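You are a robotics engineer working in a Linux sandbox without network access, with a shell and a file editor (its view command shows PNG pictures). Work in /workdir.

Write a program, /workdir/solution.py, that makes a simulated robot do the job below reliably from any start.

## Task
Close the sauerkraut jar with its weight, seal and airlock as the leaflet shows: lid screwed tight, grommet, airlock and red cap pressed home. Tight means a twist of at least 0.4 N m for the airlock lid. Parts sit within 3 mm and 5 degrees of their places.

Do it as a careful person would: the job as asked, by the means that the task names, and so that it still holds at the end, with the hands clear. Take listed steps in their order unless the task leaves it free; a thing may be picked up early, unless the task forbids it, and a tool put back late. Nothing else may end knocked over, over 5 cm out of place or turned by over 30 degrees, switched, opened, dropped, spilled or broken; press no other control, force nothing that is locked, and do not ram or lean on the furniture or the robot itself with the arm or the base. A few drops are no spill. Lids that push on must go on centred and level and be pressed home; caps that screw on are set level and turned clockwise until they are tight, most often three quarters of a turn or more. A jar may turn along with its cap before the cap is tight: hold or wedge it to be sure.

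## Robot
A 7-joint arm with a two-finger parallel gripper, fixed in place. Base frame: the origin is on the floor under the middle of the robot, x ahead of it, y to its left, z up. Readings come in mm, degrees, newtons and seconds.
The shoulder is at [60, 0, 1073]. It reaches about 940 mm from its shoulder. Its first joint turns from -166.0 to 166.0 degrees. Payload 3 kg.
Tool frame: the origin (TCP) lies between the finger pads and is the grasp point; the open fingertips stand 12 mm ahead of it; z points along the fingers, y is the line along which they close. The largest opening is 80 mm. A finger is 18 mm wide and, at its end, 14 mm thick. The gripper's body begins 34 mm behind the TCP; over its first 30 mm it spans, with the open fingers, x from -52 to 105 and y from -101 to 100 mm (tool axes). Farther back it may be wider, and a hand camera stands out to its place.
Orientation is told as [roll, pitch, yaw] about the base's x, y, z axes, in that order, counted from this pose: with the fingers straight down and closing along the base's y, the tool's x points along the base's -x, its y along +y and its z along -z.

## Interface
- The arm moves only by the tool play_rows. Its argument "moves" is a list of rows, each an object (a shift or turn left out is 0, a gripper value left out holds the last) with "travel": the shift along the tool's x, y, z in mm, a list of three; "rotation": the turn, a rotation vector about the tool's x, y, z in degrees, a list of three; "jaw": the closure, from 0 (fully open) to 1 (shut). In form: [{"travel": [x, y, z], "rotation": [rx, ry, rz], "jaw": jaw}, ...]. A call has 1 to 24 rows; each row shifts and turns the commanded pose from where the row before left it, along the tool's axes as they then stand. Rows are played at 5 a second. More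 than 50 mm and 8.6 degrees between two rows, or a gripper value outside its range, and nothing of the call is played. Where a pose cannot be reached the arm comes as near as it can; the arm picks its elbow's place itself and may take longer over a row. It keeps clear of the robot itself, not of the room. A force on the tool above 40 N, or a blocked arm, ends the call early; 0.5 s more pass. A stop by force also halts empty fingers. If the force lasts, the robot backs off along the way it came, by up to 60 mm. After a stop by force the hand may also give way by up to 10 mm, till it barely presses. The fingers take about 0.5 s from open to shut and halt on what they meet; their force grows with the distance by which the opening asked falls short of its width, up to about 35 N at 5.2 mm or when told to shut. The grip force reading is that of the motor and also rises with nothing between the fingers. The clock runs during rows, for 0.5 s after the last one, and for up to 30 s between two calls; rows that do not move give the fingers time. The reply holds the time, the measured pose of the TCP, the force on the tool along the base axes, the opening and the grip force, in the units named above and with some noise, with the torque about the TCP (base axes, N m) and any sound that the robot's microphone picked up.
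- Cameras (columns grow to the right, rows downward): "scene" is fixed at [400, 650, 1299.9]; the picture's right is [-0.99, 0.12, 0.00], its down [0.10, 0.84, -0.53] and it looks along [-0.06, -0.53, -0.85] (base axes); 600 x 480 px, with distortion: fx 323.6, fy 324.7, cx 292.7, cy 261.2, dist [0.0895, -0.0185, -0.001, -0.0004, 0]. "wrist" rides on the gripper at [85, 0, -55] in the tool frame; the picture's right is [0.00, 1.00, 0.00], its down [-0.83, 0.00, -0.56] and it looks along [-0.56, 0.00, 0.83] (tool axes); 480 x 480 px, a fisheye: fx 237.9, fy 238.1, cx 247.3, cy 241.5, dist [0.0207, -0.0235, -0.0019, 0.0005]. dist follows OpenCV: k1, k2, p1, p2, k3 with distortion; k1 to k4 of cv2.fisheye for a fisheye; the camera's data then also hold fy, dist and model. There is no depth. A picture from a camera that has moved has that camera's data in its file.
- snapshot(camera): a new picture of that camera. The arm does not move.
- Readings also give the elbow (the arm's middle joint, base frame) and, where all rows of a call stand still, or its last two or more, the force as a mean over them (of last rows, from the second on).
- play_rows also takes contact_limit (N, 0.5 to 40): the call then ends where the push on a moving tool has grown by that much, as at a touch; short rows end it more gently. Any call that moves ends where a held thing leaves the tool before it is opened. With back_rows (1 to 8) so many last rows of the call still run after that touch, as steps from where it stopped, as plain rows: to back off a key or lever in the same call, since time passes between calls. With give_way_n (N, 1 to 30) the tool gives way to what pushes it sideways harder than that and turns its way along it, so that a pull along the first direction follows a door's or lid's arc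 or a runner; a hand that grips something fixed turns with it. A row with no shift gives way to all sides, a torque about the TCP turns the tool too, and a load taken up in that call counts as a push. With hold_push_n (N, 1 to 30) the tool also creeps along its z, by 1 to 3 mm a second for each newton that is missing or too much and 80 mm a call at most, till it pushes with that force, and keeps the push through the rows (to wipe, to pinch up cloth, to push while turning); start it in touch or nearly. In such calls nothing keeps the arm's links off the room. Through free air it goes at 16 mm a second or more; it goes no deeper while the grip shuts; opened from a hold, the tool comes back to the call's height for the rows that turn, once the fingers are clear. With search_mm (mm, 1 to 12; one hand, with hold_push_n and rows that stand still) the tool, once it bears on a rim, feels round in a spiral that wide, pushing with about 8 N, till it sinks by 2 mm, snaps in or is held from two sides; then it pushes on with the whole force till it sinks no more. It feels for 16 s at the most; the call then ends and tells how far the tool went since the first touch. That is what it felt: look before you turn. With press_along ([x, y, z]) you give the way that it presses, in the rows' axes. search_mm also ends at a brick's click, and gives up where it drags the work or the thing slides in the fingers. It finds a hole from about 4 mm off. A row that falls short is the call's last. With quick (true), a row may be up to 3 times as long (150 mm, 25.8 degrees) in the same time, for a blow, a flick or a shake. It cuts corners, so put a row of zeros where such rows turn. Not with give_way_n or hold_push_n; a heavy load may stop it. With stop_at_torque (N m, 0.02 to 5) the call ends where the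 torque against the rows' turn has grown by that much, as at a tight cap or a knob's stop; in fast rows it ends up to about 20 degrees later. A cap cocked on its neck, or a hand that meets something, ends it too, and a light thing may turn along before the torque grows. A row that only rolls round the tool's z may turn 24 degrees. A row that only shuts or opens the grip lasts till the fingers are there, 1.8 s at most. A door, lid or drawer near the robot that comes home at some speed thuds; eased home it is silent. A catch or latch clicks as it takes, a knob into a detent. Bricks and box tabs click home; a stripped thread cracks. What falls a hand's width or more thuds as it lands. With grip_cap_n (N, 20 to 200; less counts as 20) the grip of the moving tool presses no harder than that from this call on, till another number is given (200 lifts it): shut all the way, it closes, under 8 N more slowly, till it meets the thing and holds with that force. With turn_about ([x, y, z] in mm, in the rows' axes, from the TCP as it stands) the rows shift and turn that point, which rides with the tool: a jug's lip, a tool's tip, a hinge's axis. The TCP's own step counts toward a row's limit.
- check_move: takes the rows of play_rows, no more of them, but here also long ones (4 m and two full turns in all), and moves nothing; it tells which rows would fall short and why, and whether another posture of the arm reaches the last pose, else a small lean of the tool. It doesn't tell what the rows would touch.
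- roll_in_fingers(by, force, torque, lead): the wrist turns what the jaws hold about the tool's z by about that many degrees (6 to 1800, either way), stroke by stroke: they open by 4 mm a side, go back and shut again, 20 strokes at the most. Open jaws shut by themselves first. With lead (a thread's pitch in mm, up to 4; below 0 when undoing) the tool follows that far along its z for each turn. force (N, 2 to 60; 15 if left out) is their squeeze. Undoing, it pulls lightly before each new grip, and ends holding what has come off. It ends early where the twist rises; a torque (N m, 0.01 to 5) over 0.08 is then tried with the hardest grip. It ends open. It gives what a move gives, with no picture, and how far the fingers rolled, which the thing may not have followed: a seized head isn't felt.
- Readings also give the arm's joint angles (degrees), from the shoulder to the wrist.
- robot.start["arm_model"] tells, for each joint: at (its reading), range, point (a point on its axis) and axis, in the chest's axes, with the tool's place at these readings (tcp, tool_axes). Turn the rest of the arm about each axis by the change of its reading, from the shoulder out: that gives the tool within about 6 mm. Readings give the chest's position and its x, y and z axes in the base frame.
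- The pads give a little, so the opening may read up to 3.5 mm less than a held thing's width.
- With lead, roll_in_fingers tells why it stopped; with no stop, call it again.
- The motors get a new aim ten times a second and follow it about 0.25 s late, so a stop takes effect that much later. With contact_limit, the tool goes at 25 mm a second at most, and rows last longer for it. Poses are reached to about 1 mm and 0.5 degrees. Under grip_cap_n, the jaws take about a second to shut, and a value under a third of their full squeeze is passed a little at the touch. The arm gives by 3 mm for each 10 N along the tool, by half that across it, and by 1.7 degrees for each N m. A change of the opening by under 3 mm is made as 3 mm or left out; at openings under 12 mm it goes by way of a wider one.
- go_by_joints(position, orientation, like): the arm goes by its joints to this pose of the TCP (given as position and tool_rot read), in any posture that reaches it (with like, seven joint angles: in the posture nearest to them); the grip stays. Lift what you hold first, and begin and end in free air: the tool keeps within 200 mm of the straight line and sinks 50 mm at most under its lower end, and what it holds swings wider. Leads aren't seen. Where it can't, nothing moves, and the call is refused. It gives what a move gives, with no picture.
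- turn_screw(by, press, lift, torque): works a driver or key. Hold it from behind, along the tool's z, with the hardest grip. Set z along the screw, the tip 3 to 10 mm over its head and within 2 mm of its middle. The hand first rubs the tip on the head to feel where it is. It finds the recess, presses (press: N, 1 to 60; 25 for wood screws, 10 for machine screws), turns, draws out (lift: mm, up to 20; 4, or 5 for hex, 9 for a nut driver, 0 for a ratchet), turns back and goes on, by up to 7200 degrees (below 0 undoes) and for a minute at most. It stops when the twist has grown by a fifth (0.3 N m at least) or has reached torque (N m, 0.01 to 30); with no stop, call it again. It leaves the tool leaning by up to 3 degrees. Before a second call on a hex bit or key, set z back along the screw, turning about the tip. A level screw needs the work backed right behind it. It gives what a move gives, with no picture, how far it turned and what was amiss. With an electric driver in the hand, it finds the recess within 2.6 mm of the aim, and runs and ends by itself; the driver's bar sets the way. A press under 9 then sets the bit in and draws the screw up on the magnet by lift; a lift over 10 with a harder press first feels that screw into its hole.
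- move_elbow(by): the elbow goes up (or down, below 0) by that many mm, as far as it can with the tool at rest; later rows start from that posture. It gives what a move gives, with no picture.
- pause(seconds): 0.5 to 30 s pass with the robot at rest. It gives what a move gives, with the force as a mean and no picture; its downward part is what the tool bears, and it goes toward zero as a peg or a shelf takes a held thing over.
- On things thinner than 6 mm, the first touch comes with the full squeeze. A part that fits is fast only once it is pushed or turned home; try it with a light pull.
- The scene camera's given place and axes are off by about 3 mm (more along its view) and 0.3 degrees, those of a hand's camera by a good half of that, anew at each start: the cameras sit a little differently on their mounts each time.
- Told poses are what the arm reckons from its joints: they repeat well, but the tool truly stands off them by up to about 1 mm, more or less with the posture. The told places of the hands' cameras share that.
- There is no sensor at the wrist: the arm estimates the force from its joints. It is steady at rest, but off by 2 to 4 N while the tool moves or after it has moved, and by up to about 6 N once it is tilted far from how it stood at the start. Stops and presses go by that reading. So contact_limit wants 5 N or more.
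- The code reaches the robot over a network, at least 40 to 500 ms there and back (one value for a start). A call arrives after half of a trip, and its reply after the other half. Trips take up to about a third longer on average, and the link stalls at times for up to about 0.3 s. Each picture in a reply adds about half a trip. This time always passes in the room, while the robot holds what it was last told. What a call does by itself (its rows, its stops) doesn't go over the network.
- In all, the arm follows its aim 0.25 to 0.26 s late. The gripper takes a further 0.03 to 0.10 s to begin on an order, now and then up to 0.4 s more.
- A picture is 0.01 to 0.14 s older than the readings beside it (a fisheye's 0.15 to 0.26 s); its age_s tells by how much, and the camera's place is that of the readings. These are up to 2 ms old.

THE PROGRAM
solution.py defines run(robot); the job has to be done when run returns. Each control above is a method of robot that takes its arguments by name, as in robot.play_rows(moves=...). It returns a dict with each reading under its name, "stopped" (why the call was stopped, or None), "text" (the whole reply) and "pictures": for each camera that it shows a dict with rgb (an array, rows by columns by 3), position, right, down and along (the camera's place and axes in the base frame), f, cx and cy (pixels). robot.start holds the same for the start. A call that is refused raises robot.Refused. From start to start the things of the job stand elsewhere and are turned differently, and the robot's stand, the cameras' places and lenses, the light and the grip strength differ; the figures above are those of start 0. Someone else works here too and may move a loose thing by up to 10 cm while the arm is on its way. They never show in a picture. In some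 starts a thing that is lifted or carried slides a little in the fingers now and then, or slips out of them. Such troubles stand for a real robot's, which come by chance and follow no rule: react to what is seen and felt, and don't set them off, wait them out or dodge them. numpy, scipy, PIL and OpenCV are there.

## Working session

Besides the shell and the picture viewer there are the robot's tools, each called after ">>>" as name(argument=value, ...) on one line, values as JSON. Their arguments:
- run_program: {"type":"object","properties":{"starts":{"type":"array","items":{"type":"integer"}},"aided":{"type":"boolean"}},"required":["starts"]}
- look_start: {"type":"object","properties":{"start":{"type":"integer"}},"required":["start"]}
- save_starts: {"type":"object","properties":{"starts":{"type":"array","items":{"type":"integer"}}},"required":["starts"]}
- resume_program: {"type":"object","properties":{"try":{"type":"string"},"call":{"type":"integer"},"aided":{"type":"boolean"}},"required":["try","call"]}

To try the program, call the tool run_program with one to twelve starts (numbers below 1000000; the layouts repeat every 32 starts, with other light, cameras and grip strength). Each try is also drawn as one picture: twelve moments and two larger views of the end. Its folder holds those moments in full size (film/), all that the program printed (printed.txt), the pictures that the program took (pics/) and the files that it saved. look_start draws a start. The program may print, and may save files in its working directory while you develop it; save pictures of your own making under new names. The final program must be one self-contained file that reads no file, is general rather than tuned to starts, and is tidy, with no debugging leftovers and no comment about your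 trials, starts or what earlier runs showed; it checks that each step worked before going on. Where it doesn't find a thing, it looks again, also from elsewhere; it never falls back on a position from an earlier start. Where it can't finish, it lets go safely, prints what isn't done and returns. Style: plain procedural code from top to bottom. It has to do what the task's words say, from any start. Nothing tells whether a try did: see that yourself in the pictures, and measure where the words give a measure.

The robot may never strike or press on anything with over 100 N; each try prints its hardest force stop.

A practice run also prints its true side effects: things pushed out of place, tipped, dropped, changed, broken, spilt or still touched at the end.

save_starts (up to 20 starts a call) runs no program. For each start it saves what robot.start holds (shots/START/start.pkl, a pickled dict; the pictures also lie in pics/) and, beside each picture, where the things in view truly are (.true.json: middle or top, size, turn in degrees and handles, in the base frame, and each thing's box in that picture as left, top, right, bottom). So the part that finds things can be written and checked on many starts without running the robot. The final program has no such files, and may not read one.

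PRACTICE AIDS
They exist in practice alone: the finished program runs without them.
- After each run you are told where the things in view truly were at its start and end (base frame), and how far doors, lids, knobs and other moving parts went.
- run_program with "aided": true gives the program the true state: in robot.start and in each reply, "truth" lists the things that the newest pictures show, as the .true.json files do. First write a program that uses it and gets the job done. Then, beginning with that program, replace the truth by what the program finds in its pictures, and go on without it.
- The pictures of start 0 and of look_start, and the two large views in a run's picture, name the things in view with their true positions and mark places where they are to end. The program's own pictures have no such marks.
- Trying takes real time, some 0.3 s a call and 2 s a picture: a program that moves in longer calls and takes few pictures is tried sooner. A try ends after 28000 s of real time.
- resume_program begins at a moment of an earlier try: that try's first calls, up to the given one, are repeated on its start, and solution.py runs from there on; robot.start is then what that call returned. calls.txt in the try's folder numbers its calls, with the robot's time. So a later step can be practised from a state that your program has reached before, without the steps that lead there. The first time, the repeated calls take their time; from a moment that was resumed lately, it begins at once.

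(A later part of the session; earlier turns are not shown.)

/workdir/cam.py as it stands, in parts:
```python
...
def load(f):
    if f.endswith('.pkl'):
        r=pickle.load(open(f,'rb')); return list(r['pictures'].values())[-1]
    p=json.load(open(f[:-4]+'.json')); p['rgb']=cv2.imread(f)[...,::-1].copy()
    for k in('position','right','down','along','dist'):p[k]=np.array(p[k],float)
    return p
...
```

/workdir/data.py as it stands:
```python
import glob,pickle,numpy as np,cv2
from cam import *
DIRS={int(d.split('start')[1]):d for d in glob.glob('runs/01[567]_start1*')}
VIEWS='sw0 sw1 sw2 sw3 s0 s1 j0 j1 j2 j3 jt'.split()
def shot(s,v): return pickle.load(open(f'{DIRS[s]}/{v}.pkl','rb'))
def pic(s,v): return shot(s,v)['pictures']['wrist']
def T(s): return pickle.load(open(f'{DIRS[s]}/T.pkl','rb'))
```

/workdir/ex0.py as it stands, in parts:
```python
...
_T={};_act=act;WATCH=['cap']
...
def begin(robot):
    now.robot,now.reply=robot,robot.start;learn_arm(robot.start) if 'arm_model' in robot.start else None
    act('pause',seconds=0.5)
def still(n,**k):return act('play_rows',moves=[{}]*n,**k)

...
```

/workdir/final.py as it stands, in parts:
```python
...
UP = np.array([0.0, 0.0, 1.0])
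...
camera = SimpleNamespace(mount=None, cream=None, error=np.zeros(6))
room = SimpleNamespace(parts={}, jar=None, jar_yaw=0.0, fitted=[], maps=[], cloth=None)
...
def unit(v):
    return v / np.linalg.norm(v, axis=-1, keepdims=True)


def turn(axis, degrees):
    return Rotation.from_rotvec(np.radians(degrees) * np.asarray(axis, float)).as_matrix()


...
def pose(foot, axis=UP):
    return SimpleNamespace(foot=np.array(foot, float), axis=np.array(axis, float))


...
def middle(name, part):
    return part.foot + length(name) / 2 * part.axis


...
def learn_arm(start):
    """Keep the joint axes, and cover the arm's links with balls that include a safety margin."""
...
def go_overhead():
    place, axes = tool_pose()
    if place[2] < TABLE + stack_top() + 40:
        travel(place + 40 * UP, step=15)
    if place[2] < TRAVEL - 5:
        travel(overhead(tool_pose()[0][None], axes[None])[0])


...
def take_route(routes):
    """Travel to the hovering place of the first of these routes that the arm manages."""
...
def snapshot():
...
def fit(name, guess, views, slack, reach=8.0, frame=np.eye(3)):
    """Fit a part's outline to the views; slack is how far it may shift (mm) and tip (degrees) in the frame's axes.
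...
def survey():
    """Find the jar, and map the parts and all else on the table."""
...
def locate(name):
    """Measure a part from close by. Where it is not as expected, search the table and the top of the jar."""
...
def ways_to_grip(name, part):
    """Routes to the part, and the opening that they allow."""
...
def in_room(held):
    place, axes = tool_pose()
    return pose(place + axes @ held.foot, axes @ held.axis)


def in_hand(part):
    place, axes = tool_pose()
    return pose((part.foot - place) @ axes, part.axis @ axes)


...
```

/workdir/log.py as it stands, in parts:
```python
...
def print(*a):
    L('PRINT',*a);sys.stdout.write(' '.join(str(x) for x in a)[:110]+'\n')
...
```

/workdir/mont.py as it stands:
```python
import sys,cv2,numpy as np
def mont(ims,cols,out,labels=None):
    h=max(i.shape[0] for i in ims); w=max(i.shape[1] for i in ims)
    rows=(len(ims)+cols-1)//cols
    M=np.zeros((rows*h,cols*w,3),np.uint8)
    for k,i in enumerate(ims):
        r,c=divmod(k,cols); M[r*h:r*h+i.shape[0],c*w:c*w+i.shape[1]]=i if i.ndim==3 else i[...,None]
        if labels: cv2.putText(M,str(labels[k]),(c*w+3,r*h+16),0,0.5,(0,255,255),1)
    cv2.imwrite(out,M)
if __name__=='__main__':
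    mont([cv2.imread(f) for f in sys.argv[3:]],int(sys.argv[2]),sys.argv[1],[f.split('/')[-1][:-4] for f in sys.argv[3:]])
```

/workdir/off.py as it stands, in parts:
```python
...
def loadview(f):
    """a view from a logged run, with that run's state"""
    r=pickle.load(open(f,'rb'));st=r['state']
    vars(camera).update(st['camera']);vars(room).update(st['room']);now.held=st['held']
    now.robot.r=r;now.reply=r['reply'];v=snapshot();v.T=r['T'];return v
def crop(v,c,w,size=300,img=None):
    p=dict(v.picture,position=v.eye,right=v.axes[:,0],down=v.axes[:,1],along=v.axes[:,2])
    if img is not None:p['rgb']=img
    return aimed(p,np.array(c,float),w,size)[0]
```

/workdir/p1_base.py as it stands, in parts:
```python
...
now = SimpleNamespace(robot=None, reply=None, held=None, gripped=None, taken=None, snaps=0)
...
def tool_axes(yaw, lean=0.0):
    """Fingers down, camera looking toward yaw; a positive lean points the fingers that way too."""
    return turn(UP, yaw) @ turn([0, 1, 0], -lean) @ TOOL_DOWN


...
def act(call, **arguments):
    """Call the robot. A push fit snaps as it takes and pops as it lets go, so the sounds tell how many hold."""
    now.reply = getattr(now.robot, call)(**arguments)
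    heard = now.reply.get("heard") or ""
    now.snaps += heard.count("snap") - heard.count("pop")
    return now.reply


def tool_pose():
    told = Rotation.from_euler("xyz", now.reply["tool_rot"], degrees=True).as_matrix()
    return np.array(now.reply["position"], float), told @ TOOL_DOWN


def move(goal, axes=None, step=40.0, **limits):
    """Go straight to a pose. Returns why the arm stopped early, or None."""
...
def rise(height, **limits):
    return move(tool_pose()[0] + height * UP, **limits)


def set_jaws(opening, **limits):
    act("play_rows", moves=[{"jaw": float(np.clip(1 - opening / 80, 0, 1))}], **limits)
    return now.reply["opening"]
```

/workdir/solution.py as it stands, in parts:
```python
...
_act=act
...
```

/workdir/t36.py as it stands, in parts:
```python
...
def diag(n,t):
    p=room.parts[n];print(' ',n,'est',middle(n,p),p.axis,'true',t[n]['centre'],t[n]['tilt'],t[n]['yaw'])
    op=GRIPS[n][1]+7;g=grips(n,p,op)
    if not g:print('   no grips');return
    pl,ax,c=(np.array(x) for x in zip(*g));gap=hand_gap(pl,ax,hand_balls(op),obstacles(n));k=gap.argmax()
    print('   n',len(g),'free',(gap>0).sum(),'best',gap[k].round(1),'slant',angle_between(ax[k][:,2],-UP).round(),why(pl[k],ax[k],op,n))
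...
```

```bash
cd /workdir && cat off.py offp.py | head -70; cat ex0.py | head -30; cat ex1.py | head -40; grep -n -A22 ">> put_on float" runs/029_start171/log.txt | cut -c1-200
```

```text
# offline harness
from data import *
import time
exec(open('p1_base.py').read()+open('p2_plan.py').read()+open('p3_vision.py').read())
np.set_printoptions(precision=2,suppress=True,linewidth=200)
class Fake:
    def snapshot(self,camera): return self.r
    def pause(self,seconds): return now.reply
now.robot=Fake();camera.mount=np.array([85,0,-55.5])
def getview(f):
    r=pickle.load(open(f,'rb'));now.robot.r=r;now.reply=r['reply'];return snapshot()
def views_of(s,names=VIEWS):
    camera.error=np.zeros(6);room.jar=None;room.parts={};room.maps=[]
    V=[getview(f'{DIRS[s]}/{v}.pkl') for v in names];balance(V);return V
def P(foot,axis=UP):return SimpleNamespace(foot=np.array(foot,float),axis=np.array(axis,float))
def truepart(t,n):
    c=np.array(t[n]['centre'])
    if n=='body':
        a=-heading(t[n]['yaw']);return P(c-42*a,a)
    return P([c[0],c[1],740 if n=='jar' else t[n]['foot_top_z'][0]])
def overlay(v,n,part,w=None,size=300):
    c=part.foot+part.axis*(OUTLINES[n][0][1]+OUTLINES[n][-1][2])/2
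    p=dict(v.picture,position=v.eye,right=v.axes[:,0],down=v.axes[:,1],along=v.axes[:,2])
    w=w or {'grommet':50,'cap':70,'float':80}.get(n,120)
    im,to=aimed(p,c,w,size);e=edges(n,part,v,0)
    for q,f,s_ in zip(to(e.points),to(e.points+e.found[:,None]*e.outward),e.strength):
        cv2.circle(im,tuple((q*16).astype(int)),10,(0,255,0),-1,cv2.LINE_AA,4)
        if s_>.3:cv2.circle(im,tuple((f*16).astype(int)),10,(255,0,255),-1,cv2.LINE_AA,4)
    return im
from mont import mont
def setup(s,names=VIEWS):
    t,_=T(s);V=views_of(s,names);room.jar=truepart(t,'jar').foot;camera.error=pickle.load(open('tmp/cal.pkl','rb'))[s]
    for v in V:aim(v)
    return t,V
def loadview(f):
    """a view from a logged run, with that run's state"""
    r=pickle.load(open(f,'rb'));st=r['state']
    vars(camera).update(st['camera']);vars(room).update(st['room']);now.held=st['held']
    now.robot.r=r;now.reply=r['reply'];v=snapshot();v.T=r['T'];return v
def crop(v,c,w,size=300,img=None):
    p=dict(v.picture,position=v.eye,right=v.axes[:,0],down=v.axes[:,1],along=v.axes[:,2])
    if img is not None:p['rgb']=img
    return aimed(p,np.array(c,float),w,size)[0]
# offline planning harness
import pickle,time,sys
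exec(open('final.py').read())
np.set_printoptions(precision=1,suppress=True,linewidth=200)
def state(f):
    st,maps,cloth,T,armv,j=pickle.load(open(f,'rb'))
    vars(camera).update(st['camera']);vars(room).update(st['room']);room.maps=maps;room.cloth=cloth;vars(arm).update(armv);vars(now).update(st['now'])
    p,a,_=forward(np.array([j],float))
    now.reply={'joint angles':j,'position':p[0],'tool_rot':Rotation.from_matrix(a[0]@TOOL_DOWN).as_euler('xyz',degrees=True)}
    return T
def mapimg(T=None,c=None,w=700,scale=1.3):
    c=room.jar[:2] if c is None else c
    n=int(w*scale);x,y=np.meshgrid(np.arange(n)/scale-w/2,np.arange(n)/scale-w/2)
    P=np.dstack([c[0]-y,c[1]-x,0*x+TABLE+5]);img=np.full((n,n,3),255,np.uint8)
    for h,col in((5,(200,200,200)),(20,(150,200,230)),(35,(120,120,120)),(100,(40,40,40))):
        P[...,2]=TABLE+h;img[gaps(P,obstacles(),floor=-np.inf)<0.5]=col
    for k,p in room.parts.items():
        for q,r in((p.foot,2),(middle(k,p),4)):cv2.circle(img,(int((c[1]-q[1]+w/2)*scale),int((c[0]-q[0]+w/2)*scale)),r,(0,0,255),-1)
        cv2.putText(img,k,(int((c[1]-q[1]+w/2)*scale)+8,int((c[0]-q[0]+w/2)*scale)),0,.5,(255,0,0))
    return img

# ======== experiment helpers
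np.set_printoptions(precision=1,suppress=True,linewidth=220)
_T={};_act=act;WATCH=['cap']
def act(call,**a):
    r=_act(call,**a)
    for t in r.get('truth',[]):_T[t['name'].split()[-1]]=t
    line=' '.join(map(str,[f"{r['clock']:.0f}",np.array(r['position'])-O,'F',np.array(r['ft_force']),*[f"{(np.array(_T[w]['centre'])-O).astype(int)}{_T[w]['tilt']}" for w in WATCH if w in _T],r.get('heard') or '',(r['stopped'] or '')[16:50]]))
    open('ex.txt','a').write(' '.join(line.split())+'\n')
    return r
def begin(robot):
    now.robot,now.reply=robot,robot.start;learn_arm(robot.start) if 'arm_model' in robot.start else None
    act('pause',seconds=0.5)
def still(n,**k):return act('play_rows',moves=[{}]*n,**k)

O=np.array([595,150,900])
def note(*a):open('ex.txt','a').write('# '+' '.join(map(str,a))+'\n')
def net():return now.sounds.count('snap')-now.sounds.count('pop')
def run(robot):
    begin(robot);WATCH[:]=['cap']
    move(tool_pose()[0]+[2.3,-.2,0]);
    rise(-14,step=2,contact_limit=6)
    set_jaws(54);rise(30,step=10);set_jaws(0)
    axes=tool_axes(azimuth(-tool_pose()[1][:,0]))
    for off in([0,0],[1.5,0],[0,-1.5],[-2,1]):
        note('off',off,net())
        move(np.array([595+off[0],150+off[1],1038.]),axes)
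        rise(-10,step=2,contact_limit=6)
        for f in(15,22,30):
            still(8,hold_push_n=f,give_way_n=1)
            if net()==1:break
        still(10,hold_push_n=2,give_way_n=1)
        rise(8,step=2);note('net',net(),now.reply['tool_rot'])
        if net()==1:
            rise(-10,step=2,contact_limit=6);rise(-4)
            for k in range(4):
                act('play_rows',moves=[{'travel':[0,2,0]}])
                if net()==0:break
            rise(12)
185:[391 603s] >> put_on float
186-[393 606s]  plan 0.4s n=83 cost 6 gap 16 slant 0 joints False [ 33. 13. -4. 107.  1. 60. 43.]
187-[397 610s]  fit see_held float v55 score 0.73 moved [ 1. -0.3 -0.4] 1.1deg err [ 0.  0.1 -0.2] tilt 1.3/1
188-[397 610s]  held float slide [0. 0. 0.] 0.0deg 20.9 err [-0.5 0.3 0.4] tilt 0.2/1
189-[402 620s]  . [ 594.8 300. 1028.4] F [1.6 0. 1.5] Tz -0.03 20.9 [  0  0 1001] 1  STOP row 3: the force on the tool changed by as much as was aske
190-[402 620s] >> let_go float foot [ -0.1  0. 236.1] err [-0.5 0.1 0.1] tilt 0.2/1 true [  0  0 1001]
191-[406 624s]  plan 1.4s n=239 cost 14 gap 106 slant 0 joints False [ 31. 10. -2. 102.  0. 68. 29.]
192-[411 629s]  plan 1.4s n=252 cost 24 gap 106 slant 0 joints False [ 20.  11.  10. 102.  -2.  68. -149.]
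193-[413 638s]  SHORT [ 594.7 300. 1094. ] [594.7, 300.4, 1099.2] [82.0, 92.8, -122.1, 94.8, 90.3, 122.1, 118.8]
194-[417 647s]  fit see_on_jar float's top v57 score 0.73 moved [-0.9 -3.4 0.2] 0.0deg 
195-[417 647s]  fit see_on_jar float's top v57 score 0.73 moved [ 0. -0. 0.] 0.0deg 
196-[417 647s] >> assemble cap
197-[419 649s]  plan 1.4s n=211 cost 16 gap 28 slant 0 joints False [ 42.  37.  -0.  98.  0.  45. -108.]
198-[425 659s]  plan 1.3s n=196 cost 28 gap 23 slant 15 joints False [ 54. 32. -10. 112. -12. 26. 56.]
199-[429 668s]  found v59 cap 0.78 [564. 448. 746.] err [-0.2 -0.5 0.3] tilt 0.0/0
200-[431 671s]  plan 1.6s n=179 cost 11 gap 12 slant 0 joints False [50. 49. -9. 95. 12. 37. 80.]
201-[431 671s] >> pick cap
202-[437 683s]  fit pick cap v60 score 0.87 moved [ 0.4 0.3 -0.1] 0.0deg err [ 0.3 -0.2 0.2] tilt 0.0/0
203-[439 686s]  shut 38.2 28.6
204-[441 688s]  fit see_held cap v61 score 0.75 moved [ 0.2 -0.2 -0.2] 2.3deg err [ 0.8 -0.2 -0.9] tilt 2.3/0
205-[442 690s] >> put_on cap
206-[444 693s]  plan 0.5s n=80 cost 6 gap 16 slant 0 joints False [ 47. 14. -19. 108.  6. 59. 70.]
207-[448 697s]  fit see_held cap v62 score 0.92 moved [ 0.4 -0.4 -3.3] 1.7deg err [ 1. -0.9 -0.8] tilt 1.7/0
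```

```bash
cd /workdir && grep -B2 "SHORT" runs/02[789]_*/log.txt | cut -c1-200; cat > t50.py <<'E'
from off import *
ims=[]
for f in ['runs/029_start171/v048.pkl','runs/029_start171/v049.pkl','runs/029_start171/v050.pkl','runs/029_start171/v056.pkl','runs/029_start171/v057.pkl','runs/029_start178/v049.pkl','runs/029_start178/v050.pkl','runs/029_start178/v057.pkl']:
    v=loadview(f);ims.append(crop(v,room.jar+245*UP,110,400))
import PIL.Image as I
I.fromarray(np.vstack([np.hstack(ims[:4]),np.hstack(ims[4:])])).save('tmp/a.png')
E
python t50.py
```

```text
runs/027_start135/log.txt-[129 250s]  plan 0.9s n=239 cost 14 gap 136 slant 0 joints False [ 23.  7. -2. 117.  0. 56. 50.]
runs/027_start135/log.txt-[134 257s]  plan 1.0s n=232 cost 24 gap 136 slant 0 joints False [ 19.  7.  2. 117.  -0.  56. -129.]
runs/027_start135/log.txt:[136 265s]  SHORT [ 595.8 199.7 1023.5] [594.9, 199.3, 1099.4] [75.9, 98.2, -126.1, 103.9, 89.9, 126.9, 118.4]
--
runs/027_start142/log.txt-[14 16s]  plan 0.1s n=36 cost 3 gap 439 slant 0 joints False [ 20. -21. -44. 122. -15. 74. 12.]
runs/027_start142/log.txt-[18 21s]  plan 0.1s n=5 cost 2 gap 149 slant 0 joints False [64. 25. 2. 89. -1. 66. 1.]
runs/027_start142/log.txt:[19 27s]  SHORT [ 338. 622. 1100.] [335.2, 623.5, 1103.9] [64.9, 23.3, 1.5, 81.6, -0.3, 75.0, 0.1]
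--
runs/028_start161/log.txt-[282 443s]  plan 1.3s n=226 cost 14 gap 128 slant 0 joints False [ 11.  16. -12. 100.  4.  64. -153.]
runs/028_start161/log.txt-[287 448s]  plan 1.0s n=234 cost 24 gap 128 slant 0 joints False [ 25. 18. -29. 100.  9. 64. 24.]
runs/028_start161/log.txt:[289 454s]  SHORT [ 694.8  -0.5 1052. ] [694.4, -0.8, 1099.3] [-53.8, 84.7, 114.9, 89.7, -83.8, 114.6, -208.8]
--
runs/028_start162/log.txt-[45 78s]  plan 1.3s n=251 cost 15 gap 135 slant 0 joints False [ 50.  15.  20. 134. -10.  32. -133.]
runs/028_start162/log.txt-[51 88s]  plan 1.3s n=210 cost 25 gap 142 slant 0 joints False [ 41. 16. 28. 133. -14. 33. 51.]
runs/028_start162/log.txt:[53 96s]  SHORT [232.8 489.4 870.2] [232.7, 488.0, 1098.6] [163.8, -49.6, -73.7, 118.2, -47.6, 83.3, -208.5]
--
runs/028_start164/log.txt-[139 236s]  plan 1.6s n=234 cost 15 gap 126 slant 0 joints False [ 3. 21. -29. 128. 17. 35. -99.]
runs/028_start164/log.txt-[145 246s]  plan 1.4s n=200 cost 25 gap 91 slant 0 joints False [ 3. 21. -29. 128. 18. 35. 81.]
runs/028_start164/log.txt:[147 255s]  SHORT [ 547.9 -247.3 869.3] [545.7, -246.9, 1091.0] [93.0, -98.9, -55.3, 109.9, -86.4, 125.3, -208.7]
--
runs/028_start168/log.txt-[159 295s]  plan 1.3s n=241 cost 14 gap 89 slant 0 joints False [ -29.  22.  9. 122.  -6.  36. -136.]
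runs/028_start168/log.txt-[165 304s]  plan 1.4s n=227 cost 24 gap 53 slant 0 joints False [-25. 22.  5. 122. -3. 36. 42.]
runs/028_start168/log.txt:[167 313s]  SHORT [ 598.7 -197.4 868.8] [598.6, -196.3, 1098.2] [-74.9, 98.7, 126.4, 103.6, -90.9, 127.3, -208.5]
--
runs/028_start169/log.txt-[84 146s]  plan 1.3s n=221 cost 14 gap 107 slant 0 joints False [ 7. 11. -7. 116.  2. 53. 59.]
runs/028_start169/log.txt-[89 152s]  plan 1.3s n=222 cost 24 gap 107 slant 0 joints False [  1.  11.  -1. 116.  0.  53. -120.]
runs/028_start169/log.txt:[91 160s]  SHORT [644.4  0.3 995. ] [645.3, 1.5, 1099.6] [58.7, 90.3, -119.7, 101.1, 84.1, 118.9, 118.8]
--
runs/029_start171/log.txt-[46 70s]  plan 0.9s n=218 cost 15 gap 47 slant 0 joints False [ 30.  28.  18. 114. -13.  40. -154.]
runs/029_start171/log.txt-[52 78s]  plan 1.0s n=203 cost 24 gap 47 slant 0 joints False [ 40. 27.  8. 114. -6. 40. 22.]
runs/029_start171/log.txt:[54 84s]  SHORT [470.2 452.4 870.1] [469.8, 452.8, 1099.2] [-5.0, 93.3, 122.5, 95.6, -90.6, 122.6, -208.6]
--
runs/029_start171/log.txt-[406 624s]  plan 1.4s n=239 cost 14 gap 106 slant 0 joints False [ 31. 10. -2. 102.  0. 68. 29.]
runs/029_start171/log.txt-[411 629s]  plan 1.4s n=252 cost 24 gap 106 slant 0 joints False [ 20.  11.  10. 102.  -2.  68. -149.]
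runs/029_start171/log.txt:[413 638s]  SHORT [ 594.7 300. 1094. ] [594.7, 300.4, 1099.2] [82.0, 92.8, -122.1, 94.8, 90.3, 122.1, 118.8]
--
runs/029_start172/log.txt-[262 420s]  plan 1.1s n=241 cost 16 gap 52 slant 0 joints False [13. 57. 2. 62. -2. 61. 75.]
runs/029_start172/log.txt-[268 431s]  plan 1.3s n=220 cost 26 gap 52 slant 0 joints False [ 1. 59. 23. 61. -22. 63. -97.]
runs/029_start172/log.txt:[270 437s]  SHORT [809.6 194.7 859.4] [763.6, 183.7, 1097.5] [50.8, 79.7, -110.3, 60.1, 90.7, 112.7, 118.8]
--
runs/029_start172/log.txt-[321 519s]  plan 1.2s n=238 cost 14 gap 129 slant 0 joints False [ 18.  -1. -13. 122.  -0.  58. -145.]
runs/029_start172/log.txt-[326 525s]  plan 1.1s n=236 cost 24 gap 129 slant 0 joints False [ 14. -1. -9. 122. -0. 58. 35.]
runs/029_start172/log.txt:[328 531s]  SHORT [ 595.1  50. 1052. ] [594.5, 50.2, 1099.9] [124.9, -98.2, -54.5, 110.6, -85.2, 125.9, -208.7]
--
runs/029_start175/log.txt-[84 142s]  plan 1.1s n=232 cost 14 gap 107 slant 0 joints False [ 18.  6. -2. 122.  0. 51. 46.]
runs/029_start175/log.txt-[89 149s]  plan 0.8s n=231 cost 24 gap 107 slant 0 joints False [ 17.  6.  -1. 122.  0.  51. -134.]
runs/029_start175/log.txt:[91 157s]  SHORT [595.5 150.9 995. ] [594.5, 150.5, 1099.0] [73.2, 98.8, -126.1, 107.0, 88.0, 126.8, 118.6]
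--
runs/029_start180/log.txt-[225 358s]  plan 1.1s n=241 cost 17 gap 53 slant 0 joints False [  8.  38.  -2.  95.  2.  46. -115.]
runs/029_start180/log.txt-[231 371s]  plan 1.3s n=216 cost 27 gap 22 slant 0 joints False [ 27. 41. -25. 95. 21. 49. 54.]
runs/029_start180/log.txt:[233 378s]  SHORT [739.  76. 859.8] [739.4, 75.6, 1095.3] [-38.9, 83.9, 114.1, 76.6, -89.3, 114.6, -208.5]
--
runs/029_start183/log.txt-[407 683s]  plan 1.3s n=252 cost 14 gap 106 slant 0 joints False [ 21.  9.  25. 104.  -4.  67. -103.]
runs/029_start183/log.txt-[412 688s]  plan 1.0s n=248 cost 24 gap 106 slant 0 joints False [ 31.  9. 14. 104. -2. 67. 76.]
runs/029_start183/log.txt:[414 696s]  SHORT [ 490.9 420.8 1094. ] [490.3, 419.9, 1099.5] [-9.2, 94.1, 123.2, 97.3, -90.2, 123.7, -208.8]
--
runs/029_start184/log.txt-[477 833s]  plan 1.4s n=240 cost 16 gap 60 slant 0 joints False [ 18.  52.  2.  71.  -2.  57. -130.]
runs/029_start184/log.txt-[483 845s]  plan 1.3s n=209 cost 25 gap 80 slant 0 joints False [ 31. 54. -18. 71. 17. 58. 41.]
runs/029_start184/log.txt:[485 853s]  SHORT [772.7 248.5 857. ] [747.9, 239.6, 1098.1] [-16.9, 79.0, 109.3, 59.8, -89.8, 112.1, -208.8]
```

View /workdir/tmp/a.png

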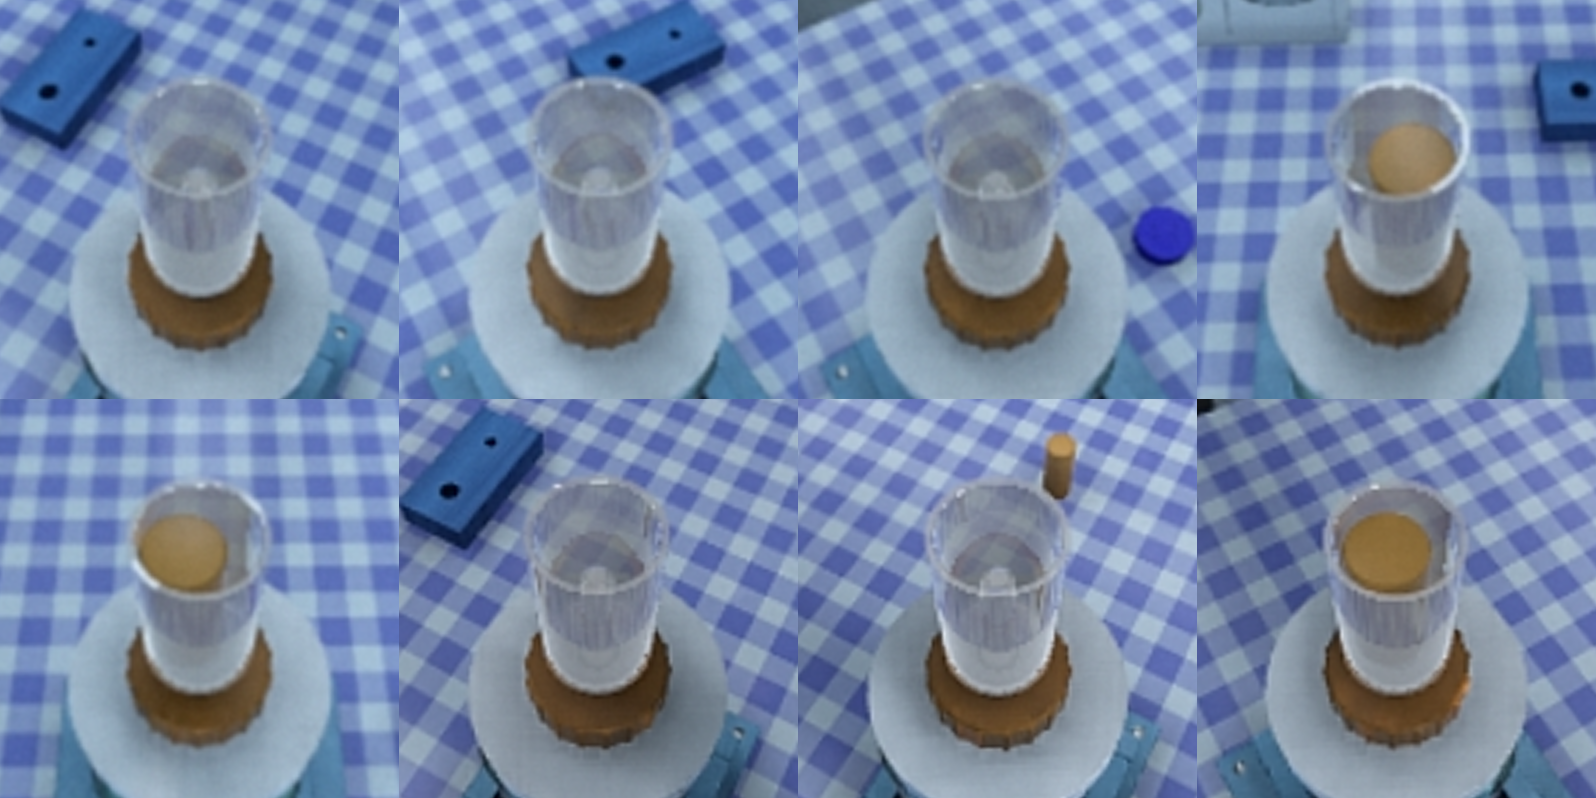

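```bash
cd /workdir && cat > t51.py <<'E'
import re,glob,pickle,numpy as np
from scipy.spatial.transform import Rotation as R
np.set_printoptions(precision=1,suppress=True)
import sys
for d in sorted(sum([glob.glob(f'runs/{p}_*') for p in sys.argv[1:]],[])):
    s=open(d+'/log.txt').read()
    if 'let_go float' not in s:continue
    a,b=s.rsplit('>> let_go float',1)
    v=re.findall(r'fit see_held float v(\d+)',a)[-1]
    r=pickle.load(open(f'{d}/v{int(v):03}.pkl','rb'))
    ax=R.from_euler('xyz',r['reply']['tool_rot'],degrees=True).as_matrix()@np.diag([-1.,1,-1])
    rel=np.array(re.search(r'foot \[(.*?)\]',b).group(1).split(),float)
    m=re.search(r"float's top v\d+ score \S+ moved \[(.*?)\]",b)
    off=np.array(m.group(1).split(),float)
    dd=(off-rel)*[1,1,0]
    F=re.findall(r'F \[(.*?)\]',a)[-1]
    print(d[5:],'off',np.hypot(*off[:2]).round(1),'jump in tool xy',(dd@ax)[:2],'lean',round(np.degrees(np.arccos(-ax[2,2]))),'z',rel[2],'F',(np.array(F.split(),float)@ax), r['reply']['finger_force'])
E
python t51.py 027 028 029
```

```text
027_start134 off 0.2 jump in tool xy [-0.7 -0.4] lean 0 z 235.0 F [-0.1  0.3 -2.3] 33.2
027_start135 off 0.4 jump in tool xy [0.1 0. ] lean 0 z 236.2 F [ 1.7  0.5 -2. ] 37.3
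027_start142 off 0.9 jump in tool xy [-0.2  0.5] lean 0 z 235.2 F [0.9 2.2 0. ] 34.3
027_start145 off 1.9 jump in tool xy [-0.6 -1.9] lean 0 z 235.9 F [-1.5 -0.8 -2.5] 41.7
027_start157 off 0.5 jump in tool xy [-0.  -0.2] lean 0 z 235.5 F [-0.3 -1.3 -1.1] 41.5
027_start160 off 0.1 jump in tool xy [-0.1  0.3] lean 0 z 235.0 F [-1.2  0.2  0.5] 42.8
028_start161 off 0.5 jump in tool xy [-0.2 -0. ] lean 0 z 235.6 F [-2.6 -1.5  0.4] 44.1
028_start164 off 0.3 jump in tool xy [-0.1  0.2] lean 0 z 235.3 F [-1.   0.7  0.1] 37.3
028_start165 off 1.4 jump in tool xy [0.7 0.6] lean 0 z 235.7 F [-0.  -0.6 -0.2] 29.1
028_start168 off 0.7 jump in tool xy [0.2 0.1] lean 0 z 235.5 F [ 0.6  0.2 -1.9] 35.9
028_start169 off 1.1 jump in tool xy [-0.3  0.6] lean 7 z 234.2 F [ 0.7 -0.9 -1.4] 37.9
028_start170 off 0.6 jump in tool xy [0.1 0.2] lean 0 z 235.2 F [ 0.2  0.8 -1.4] 41.0
029_start171 off 3.5 jump in tool xy [-0.1 -3.5] lean 0 z 236.1 F [-1.5  0.4 -1.5] 28.9
029_start172 off 2.3 jump in tool xy [-0.1 -1.7] lean 15 z 235.8 F [ 1.1 -1.3 -1. ] 44.7
029_start173 off 0.5 jump in tool xy [-0.  -0.4] lean 0 z 235.8 F [ 0.1  0.4 -1.6] 31.5
029_start175 off 3.3 jump in tool xy [ 1.4 -3.5] lean 0 z 236.0 F [-0.4  1.1 -2.6] 37.1
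029_start176 off 2.0 jump in tool xy [ 1.5 -0.4] lean 15 z 234.9 F [ 1.   0.8 -1.2] 38.1
029_start178 off 2.3 jump in tool xy [ 1.3 -2.2] lean 0 z 235.1 F [-1.1  1.5  0.6] 42.1
029_start179 off 1.0 jump in tool xy [-0.7 -0.5] lean 0 z 234.7 F [-1.2  0.8 -2.8] 38.6
029_start180 off 2.3 jump in tool xy [1.2 1.6] lean 0 z 235.9 F [ 1.5  0.2 -0.6] 35.6
029_start181 off 0.4 jump in tool xy [0.1 0.4] lean 22 z 234.9 F [ 1.5 -1.  -2. ] 37.6
029_start182 off 0.4 jump in tool xy [-0.2  0.1] lean 0 z 234.6 F [ 0.8 -1.8 -0.3] 46.3
029_start183 off 0.7 jump in tool xy [-0.1 -0.1] lean 0 z 235.4 F [-1.2 -0.6  0.3] 45.1
029_start184 off 1.9 jump in tool xy [-0.5 -1.6] lean 0 z 235.4 F [-0.7  1.1 -1.8] 42.0
```

```bash
cd /workdir && sed -n 396,408p runs/029_start171/calls.txt | cut -c1-220; cat > ex2.py <<'E'

O=np.array([595,300,900])
def note(*a):open('ex.txt','a').write('# '+' '.join(map(str,a))+'\n')
def run(robot):
    begin(robot);WATCH[:]=['float']
    rise(2.0);still(2)
    set_jaws(36);still(2);rise(30,step=10)
    print(open('ex.txt').read())
E
cat p1_base.py p2_plan.py ex0.py ex2.py > solution.py
```

```text
396 610.1 s pause
397 610.2 s snapshot
398 611.3 s play_rows
399 612.0 s play_rows
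400 613.1 s pause
401 618.5 s play_rows
402 619.7 s play_rows
403 620.7 s play_rows
404 622.0 s play_rows
405 623.0 s play_rows
406 624.1 s play_rows
407 626.5 s play_rows
408 627.3 s play_rows
```

>>> resume_program(try="runs/029_start171", call=402, aided=true)

```text
start 171: the program ran to its end; ended at 626 s after 6 calls; force stops 0; side effects: none; picture: runs/030_start171/film.png
truly, at the start (base frame, mm): glass pickling weight middle [471.0, 450.0, 758.0], turned 31.0 degrees; jar seal middle [737.0, 443.0, 746.0], turned 40.0 degrees; airlock float middle [631.0, 510.0, 765.0], turned -11.0 degrees; airlock lid middle [632.0, 36.0, 758.0], turned 179.0 degrees; rubber grommet middle [819.0, 49.0, 749.0], turned 68.0 degrees; airlock body middle [654.0, 157.0, 757.0], turned 41.0 degrees; airlock cap middle [564.0, 448.0, 746.0], turned -150.0 degrees; sauerkraut jar middle [595.0, 300.0, 832.0], turned -90.0 degrees
truly, at the end (base frame, mm): glass pickling weight middle [595.0, 301.0, 884.0], turned 12.0 degrees; airlock float middle [594.0, 296.0, 983.0], turned -24.0 degrees; airlock lid middle [595.0, 300.0, 921.0], turned 19.0 degrees; rubber grommet middle [595.0, 300.0, 941.0], turned 113.0 degrees; airlock body middle [595.0, 300.0, 974.0], turned 146.0 degrees; airlock cap middle [564.0, 448.0, 746.0], turned -150.0 degrees; sauerkraut jar middle [595.0, 300.0, 832.0], turned -95.0 degrees; drying block middle [795.0, 140.0, 752.0], turned -90.0 degrees
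621 [ 0. 0.3 128.2] F [ 1.7 -0.3 1.3] [ -31 148 -154]0
622 [ -0.1 0.1 130.5] F [ 0.7 -1.1 -0.6] [ 0 0 103]1
622 [ -0.1 0.1 130.4] F [ 0.7 -1.1 -0.7] [ 0 0 103]1
624 [ 0. 0. 130.4] F [ 1.3 -0.1 0.2] [-1 -4 83]0
624 [ 0. 0. 130.4] F [ 1.3 -0.1 0.1] [-1 -4 83]0
626 [ -0.2 0.1 160.2] F [ 0.6 -2.2 -0.9] [-1 -4 83]0
```

```bash
cd /workdir && cat > ex2.py <<'E'

O=np.array([595,300,900])
def note(*a):open('ex.txt','a').write('# '+' '.join(map(str,a))+'\n')
def run(robot):
    begin(robot);WATCH[:]=['float']
    for o in (22.3,26,36):
        note(o,set_jaws(o),now.reply['finger_force']);still(2);note(now.reply['opening'],now.reply['finger_force'])
    rise(30,step=10)
    print(open('ex.txt').read())
E
cat p1_base.py p2_plan.py ex0.py ex2.py > solution.py
```

```text
(no output)
```

>>> resume_program(try="runs/029_start171", call=402, aided=true)

```text
start 171: the program ran to its end; ended at 629 s after 8 calls; force stops 0; side effects: none; picture: runs/031_start171/film.png
truly, at the start (base frame, mm): glass pickling weight middle [471.0, 450.0, 758.0], turned 31.0 degrees; jar seal middle [737.0, 443.0, 746.0], turned 40.0 degrees; airlock float middle [631.0, 510.0, 765.0], turned -11.0 degrees; airlock lid middle [632.0, 36.0, 758.0], turned 179.0 degrees; rubber grommet middle [819.0, 49.0, 749.0], turned 68.0 degrees; airlock body middle [654.0, 157.0, 757.0], turned 41.0 degrees; airlock cap middle [564.0, 448.0, 746.0], turned -150.0 degrees; sauerkraut jar middle [595.0, 300.0, 832.0], turned -90.0 degrees
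truly, at the end (base frame, mm): glass pickling weight middle [595.0, 301.0, 884.0], turned 12.0 degrees; airlock float middle [593.0, 296.0, 983.0], turned -26.0 degrees; airlock lid middle [595.0, 300.0, 921.0], turned 19.0 degrees; rubber grommet middle [595.0, 300.0, 941.0], turned 113.0 degrees; airlock body middle [595.0, 300.0, 974.0], turned 146.0 degrees; airlock cap middle [564.0, 448.0, 746.0], turned -150.0 degrees; sauerkraut jar middle [595.0, 300.0, 832.0], turned -94.0 degrees; drying block middle [795.0, 140.0, 752.0], turned -90.0 degrees
621 [ 0. 0.3 128.2] F [ 1.6 -0.2 1.3] [ -31 148 -154]0
622 [ 0.1 0.1 128.3] F [-0.1 -1.9 0.3] [-2 -4 83]0
# 22.3 22.1 0.4
623 [ 0.1 0.1 128.3] F [-0.1 -1.8 -0.1] [-2 -4 83]0
# 21.9 0.1
624 [ 0.1 0.1 128.3] F [-0.1 -1.7 0. ] [-2 -4 83]0
# 26 26.0 0.0
625 [ 0.2 0.1 128.3] F [-0.2 -1.8 0. ] [-2 -4 83]0
# 26.0 0.0
626 [ 0.1 0.1 128.3] F [-0.1 -1.7 -0.1] [-2 -4 83]0
# 36 35.9 0.0
627 [ 0.1 0.1 128.3] F [-0.1 -1.7 -0.2] [-2 -4 83]0
# 35.9 0.0
629 [ -0.4 0.4 157.3] F [ 1.3 -0.9 0.7] [-2 -4 83]0
```

```bash
cd /workdir && cat > ex2.py <<'E'

O=np.array([595,300,900])
def note(*a):open('ex.txt','a').write('# '+' '.join(map(str,a))+'\n')
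def run(robot):
    begin(robot);WATCH[:]=['float']
    note(now.reply['tool_rot'],_T['float'])
    set_jaws(36);rise(12,step=10)
    act('play_rows',moves=[{'jaw':0.25}])
    p,axes=tool_pose()
    axes=tool_axes(0)
    finger=axes[:,1]*(30+7)
    move(np.array([594.5,298.3,1036])-finger,axes)
    move(np.array([594.5,298.3,1036])-finger,axes)
    rise(-20,step=2,contact_limit=5)
    still(4,hold_push_n=3)
    for k in range(5):
        act('play_rows',moves=[{'travel':[0,0.5,0]}]*2,hold_push_n=3)
    rise(3,step=1);rise(20,step=5)
    print(open('ex.txt').read())
E
cat p1_base.py p2_plan.py ex0.py ex2.py > solution.py
```

```text
(no output)
```

>>> resume_program(try="runs/029_start171", call=402, aided=true)

```text
start 171: the program ran to its end; ended at 637 s after 15 calls; force stops 0; side effects: none; picture: runs/032_start171/film.png
truly, at the start (base frame, mm): glass pickling weight middle [471.0, 450.0, 758.0], turned 31.0 degrees; jar seal middle [737.0, 443.0, 746.0], turned 40.0 degrees; airlock float middle [631.0, 510.0, 765.0], turned -11.0 degrees; airlock lid middle [632.0, 36.0, 758.0], turned 179.0 degrees; rubber grommet middle [819.0, 49.0, 749.0], turned 68.0 degrees; airlock body middle [654.0, 157.0, 757.0], turned 41.0 degrees; airlock cap middle [564.0, 448.0, 746.0], turned -150.0 degrees; sauerkraut jar middle [595.0, 300.0, 832.0], turned -90.0 degrees
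truly, at the end (base frame, mm): glass pickling weight middle [595.0, 301.0, 884.0], turned 12.0 degrees; airlock float middle [593.0, 296.0, 983.0], turned -26.0 degrees; airlock lid middle [595.0, 300.0, 921.0], turned 19.0 degrees; rubber grommet middle [595.0, 300.0, 941.0], turned 113.0 degrees; airlock body middle [595.0, 300.0, 974.0], turned 146.0 degrees; airlock cap middle [564.0, 448.0, 746.0], turned -150.0 degrees; sauerkraut jar middle [595.0, 300.0, 832.0], turned -95.0 degrees; drying block middle [795.0, 140.0, 752.0], turned -90.0 degrees
621 [ 0. 0.3 128.2] F [ 1.6 -0.2 1.3] [ -31 148 -154]0
# [0.0, -0.1, -14.8] {'name': 'airlock float', 'centre': [595.0, 300.0, 1001.0], 'size': [22.0, 22.0, 50.0], 'yaw': -25.0, 'tilt': 1, 'foot_top_z': [976.0, 1026.0]}
622 [ 0.1 0.2 128.2] F [ 1.7 -0.2 0.4] [-2 -4 83]0
623 [ 0.1 0.3 140.4] F [ 3. -1.3 -0.6] [-2 -4 83]0
624 [ 0.2 0.3 140.4] F [ 3.1 -1.2 -0.7] [-2 -4 83]0
625 [ -1.2 -38.5 136.1] F [ 1.5 -0.7 -0.9] [-2 -4 83]0
625 [ -0.2 -38.9 135.1] F [ 1.5 -0.3 -0.1] [-2 -4 83]0
628 [ 0.1 -38.8 120.2] F [ 1.5 -1.2 -0.2] [-2 -4 83]0 0: the force on the tool changed b
630 [ 0.1 -39.1 120. ] F [ 2. -1.2 4. ] [-2 -4 83]0
631 [ -0.8 -38.9 120.2] F [ 2.7 -2.7 3.3] [-2 -4 83]0
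632 [ -0.2 -38.1 120.4] F [ 1.7 -2.7 3.3] [-2 -3 83]1
632 [ -0.6 -36.7 120.7] F [ 1.5 -2.1 3.2] [-2 -3 84]2
634 [ -0.2 -35.2 121.2] F [ 0.6 -2. 2.6] [-2 -2 84]4
634 [ -0.2 -33.7 121.3] F [-0.5 -1.8 5.4] [-2 -1 84]5
636 [ -0.1 -34. 122.2] F [ 0.8 -1.3 1.4] [-2 -4 83]0
637 [ -0.1 -34.1 142.7] F [ 2. -1. -0.5] [-2 -4 83]0
```

```bash
cd /workdir && cat > ex3.py <<'E'

np.set_printoptions(precision=2,suppress=True,linewidth=220)
_T={};_act=act
def act(call,**a):
    r=_act(call,**a)
    for t in r.get('truth',[]):_T[t['name'].split()[-1]]=t
    return r
def run(robot):
    import json
    now.robot, now.reply = robot, robot.start
    learn_arm(robot.start)
    place, axes = tool_pose()
    camera.mount = (robot.start["pictures"]["wrist"]["position"] - place) @ axes
    survey()
    part=locate('float');go_overhead()
    routes,opening=ways_to_grip('float',part)
    route=take_route([r for r in routes if r.axes[2,2]<-.999]);set_jaws(40)
    out=[];rng=np.random.default_rng(int(abs(part.foot[0])))
    axes0=route.axes
    def see(p):
        v=snapshot();return fit('float',fit('float',p,[v],(4,4,.1,0,0,0),6),[v],(2,2,.1,0,0,0),2)
    for k in range(42):
        depth=(9,5,3.5)[k%3];cap=(200,20)[k//3%2]
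        axes=turn(UP,rng.uniform(-12,12))@axes0
        move(part.foot+(50+12+6)*UP,axes,step=10)
        part=see(part)
        move(part.foot+(50+12-depth)*UP,axes,step=5)
        set_jaws(0,grip_cap_n=cap)
        if cap==20:act('play_rows',moves=[{}]*4)
        held=in_hand(part);o=now.reply['opening'],now.reply['finger_force']
        axis=unit(held.axis*[1,0,1]);now.held=pose((middle('float',held)-25*axis)*[1,0,1],axis)
        rise(8+depth+rng.uniform(0,1),step=5)
        v=snapshot();t0=_T['float'];h=in_room(now.held)
        seen=fit('float',h,[v],(.3,1,.3,3,0,0),3,tool_pose()[1])
        set_jaws(40);act('play_rows',moves=[{}]*2)
        t1=_T['float']
        if t1['tilt']>20:break
        part=see(pose([*t1['centre'][:2],740]))
        ax=tool_pose()[1]
        out.append(dict(depth=depth,cap=cap,o=o,t0=t0,t1=t1,tiltx=float(np.degrees(seen.axis@ax[:,1])),tool=list(now.reply['tool_rot']),
            jump=((np.array(t1['centre'])-t0['centre'])@ax).tolist(),seenjump=((part.foot-h.foot)@ax).tolist(),z=h.foot[2]))
        json.dump(out,open('out.json','w'))
    print(len(out))
E
cat final.py ex3.py > solution.py; python -c "import solution"
```

```text
(no output)
```

>>> run_program(starts=[171,172,175,178,161,164], aided=true)

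```text
start 171: the program ran to its end; ended at 135 s after 95 calls; force stops 0; side effects: none; picture: runs/033_start171/film.png
truly, at the start (base frame, mm): glass pickling weight middle [471.0, 450.0, 758.0], turned 31.0 degrees; jar seal middle [737.0, 443.0, 746.0], turned 40.0 degrees; airlock float middle [631.0, 510.0, 765.0], turned -11.0 degrees; airlock lid middle [632.0, 36.0, 758.0], turned 179.0 degrees; rubber grommet middle [819.0, 49.0, 749.0], turned 68.0 degrees; airlock body middle [654.0, 157.0, 757.0], turned 41.0 degrees; airlock cap middle [564.0, 448.0, 746.0], turned -150.0 degrees; sauerkraut jar middle [595.0, 300.0, 832.0], turned -90.0 degrees
truly, at the end (base frame, mm): glass pickling weight middle [471.0, 450.0, 758.0], turned 31.0 degrees; jar seal middle [737.0, 443.0, 746.0], turned 40.0 degrees; airlock float middle [651.0, 499.0, 751.0], turned 59.0 degrees; airlock lid middle [632.0, 36.0, 758.0], turned 179.0 degrees; airlock body middle [654.0, 157.0, 757.0], turned 41.0 degrees; airlock cap middle [564.0, 448.0, 746.0], turned -150.0 degrees; sauerkraut jar middle [595.0, 300.0, 832.0], turned -90.0 degrees; airlock leaflet middle [954.0, 543.0, 873.0], turned -90.0 degrees
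2

start 172: the program ran to its end; ended at 135 s after 95 calls; force stops 0; side effects: none; picture: runs/033_start172/film.png
truly, at the start (base frame, mm): glass pickling weight middle [596.0, 369.0, 758.0], turned -170.0 degrees; jar seal middle [791.0, 367.0, 746.0], turned -167.0 degrees; airlock float middle [716.0, 108.0, 765.0], turned 86.0 degrees; airlock lid middle [651.0, -135.0, 758.0], turned 143.0 degrees; rubber grommet middle [810.0, 195.0, 749.0], turned -168.0 degrees; airlock body middle [672.0, 249.0, 757.0], turned 153.0 degrees; airlock cap middle [783.0, 86.0, 746.0], turned 80.0 degrees; sauerkraut jar middle [595.0, 50.0, 832.0], turned -90.0 degrees
truly, at the end (base frame, mm): glass pickling weight middle [596.0, 369.0, 758.0], turned -170.0 degrees; jar seal middle [791.0, 367.0, 746.0], turned -167.0 degrees; airlock float middle [723.0, 128.0, 751.0], turned 169.0 degrees; airlock lid middle [651.0, -135.0, 758.0], turned 143.0 degrees; rubber grommet middle [810.0, 195.0, 749.0], turned -168.0 degrees; airlock body middle [672.0, 249.0, 757.0], turned 153.0 degrees; airlock cap middle [783.0, 86.0, 746.0], turned 80.0 degrees; sauerkraut jar middle [595.0, 50.0, 832.0], turned -90.0 degrees; drying block middle [795.0, -110.0, 752.0], turned -90.0 degrees; airlock leaflet middle [980.0, 141.0, 873.0], turned -92.0 degrees
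2

start 175: the program ran to its end; ended at 143 s after 83 calls; force stops 0; side effects: none; picture: runs/033_start175/film.png
truly, at the start (base frame, mm): glass pickling weight middle [700.0, 337.0, 758.0], turned 92.0 degrees; jar seal middle [402.0, 236.0, 746.0], turned 73.0 degrees; airlock float middle [421.0, 466.0, 765.0], turned 166.0 degrees; airlock lid middle [527.0, -13.0, 758.0], turned 98.0 degrees; rubber grommet middle [633.0, 242.0, 749.0], turned 113.0 degrees; airlock body middle [725.0, 176.0, 757.0], turned -77.0 degrees; airlock cap middle [619.0, 354.0, 746.0], turned 4.0 degrees; sauerkraut jar middle [595.0, 150.0, 832.0], turned -90.0 degrees
truly, at the end (base frame, mm): glass pickling weight middle [700.0, 337.0, 758.0], turned 92.0 degrees; jar seal middle [402.0, 236.0, 746.0], turned 73.0 degrees; airlock float middle [432.0, 437.0, 751.0], turned -159.0 degrees; airlock lid middle [527.0, -13.0, 758.0], turned 98.0 degrees; rubber grommet middle [633.0, 242.0, 749.0], turned 113.0 degrees; airlock body middle [725.0, 176.0, 757.0], turned -77.0 degrees; airlock cap middle [619.0, 354.0, 746.0], turned 4.0 degrees; sauerkraut jar middle [595.0, 150.0, 832.0], turned -90.0 degrees
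1

start 178: the program ran to its end; ended at 116 s after 71 calls; force stops 0; side effects: none; picture: runs/033_start178/film.png
truly, at the start (base frame, mm): glass pickling weight middle [441.0, 93.0, 758.0], turned 73.0 degrees; jar seal middle [762.0, 302.0, 746.0], turned 95.0 degrees; airlock float middle [570.0, 226.0, 765.0], turned -22.0 degrees; airlock lid middle [816.0, 30.0, 758.0], turned 171.0 degrees; rubber grommet middle [770.0, 172.0, 749.0], turned -23.0 degrees; airlock body middle [689.0, -230.0, 757.0], turned -138.0 degrees; airlock cap middle [799.0, 205.0, 746.0], turned 90.0 degrees; sauerkraut jar middle [645.0, 0.0, 832.0], turned -90.0 degrees
truly, at the end (base frame, mm): glass pickling weight middle [441.0, 93.0, 758.0], turned 73.0 degrees; jar seal middle [762.0, 302.0, 746.0], turned 95.0 degrees; airlock float middle [551.0, 264.0, 751.0], turned 28.0 degrees; airlock lid middle [816.0, 30.0, 758.0], turned 171.0 degrees; rubber grommet middle [770.0, 172.0, 749.0], turned -23.0 degrees; airlock body middle [689.0, -230.0, 757.0], turned -138.0 degrees; airlock cap middle [799.0, 205.0, 746.0], turned 90.0 degrees; sauerkraut jar middle [645.0, 0.0, 832.0], turned -90.0 degrees
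0

start 161: the program ran to its end; ended at 186 s after 158 calls; force stops 0; side effects: none; picture: runs/033_start161/film.png
truly, at the start (base frame, mm): glass pickling weight middle [825.0, 250.0, 758.0], turned 95.0 degrees; jar seal middle [581.0, 276.0, 746.0], turned -163.0 degrees; airlock float middle [668.0, 277.0, 765.0], turned -47.0 degrees; airlock lid middle [773.0, -181.0, 758.0], turned -28.0 degrees; rubber grommet middle [811.0, 101.0, 749.0], turned -80.0 degrees; airlock body middle [872.0, 2.0, 757.0], turned -74.0 degrees; airlock cap middle [662.0, 135.0, 746.0], turned -172.0 degrees; sauerkraut jar middle [695.0, 0.0, 832.0], turned -90.0 degrees
truly, at the end (base frame, mm): glass pickling weight middle [825.0, 250.0, 758.0], turned 95.0 degrees; jar seal middle [581.0, 276.0, 746.0], turned -163.0 degrees; airlock float middle [654.0, 259.0, 751.0], turned -28.0 degrees; airlock lid middle [773.0, -181.0, 758.0], turned -28.0 degrees; rubber grommet middle [811.0, 101.0, 749.0], turned -80.0 degrees; airlock body middle [872.0, 2.0, 757.0], turned -74.0 degrees; airlock cap middle [662.0, 135.0, 746.0], turned -172.0 degrees; sauerkraut jar middle [695.0, 0.0, 832.0], turned -90.0 degrees; airlock leaflet middle [1048.0, 219.0, 873.0], turned -88.0 degrees
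7

start 164: the program ran to its end; ended at 162 s after 120 calls; force stops 0; side effects: none; picture: runs/033_start164/film.png
truly, at the start (base frame, mm): glass pickling weight middle [791.0, 272.0, 758.0], turned 126.0 degrees; jar seal middle [576.0, 377.0, 746.0], turned -45.0 degrees; airlock float middle [821.0, 143.0, 765.0], turned -149.0 degrees; airlock lid middle [546.0, -247.0, 758.0], turned 34.0 degrees; rubber grommet middle [708.0, 67.0, 749.0], turned 125.0 degrees; airlock body middle [696.0, -389.0, 757.0], turned 164.0 degrees; airlock cap middle [719.0, -105.0, 746.0], turned -48.0 degrees
truly, at the end (base frame, mm): glass pickling weight middle [791.0, 272.0, 758.0], turned 126.0 degrees; jar seal middle [576.0, 377.0, 746.0], turned -45.0 degrees; airlock float middle [818.0, 118.0, 751.0], turned 175.0 degrees; airlock lid middle [546.0, -247.0, 758.0], turned 34.0 degrees; rubber grommet middle [708.0, 67.0, 749.0], turned 125.0 degrees; airlock body middle [696.0, -389.0, 757.0], turned 164.0 degrees; airlock cap middle [719.0, -105.0, 746.0], turned -48.0 degrees; airlock leaflet middle [971.0, 161.0, 873.0], turned -87.0 degrees; sauerkraut jar middle [595.0, 0.0, 832.0], turned -90.0 degrees; drying block middle [795.0, -160.0, 752.0], turned -90.0 degrees
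4
```

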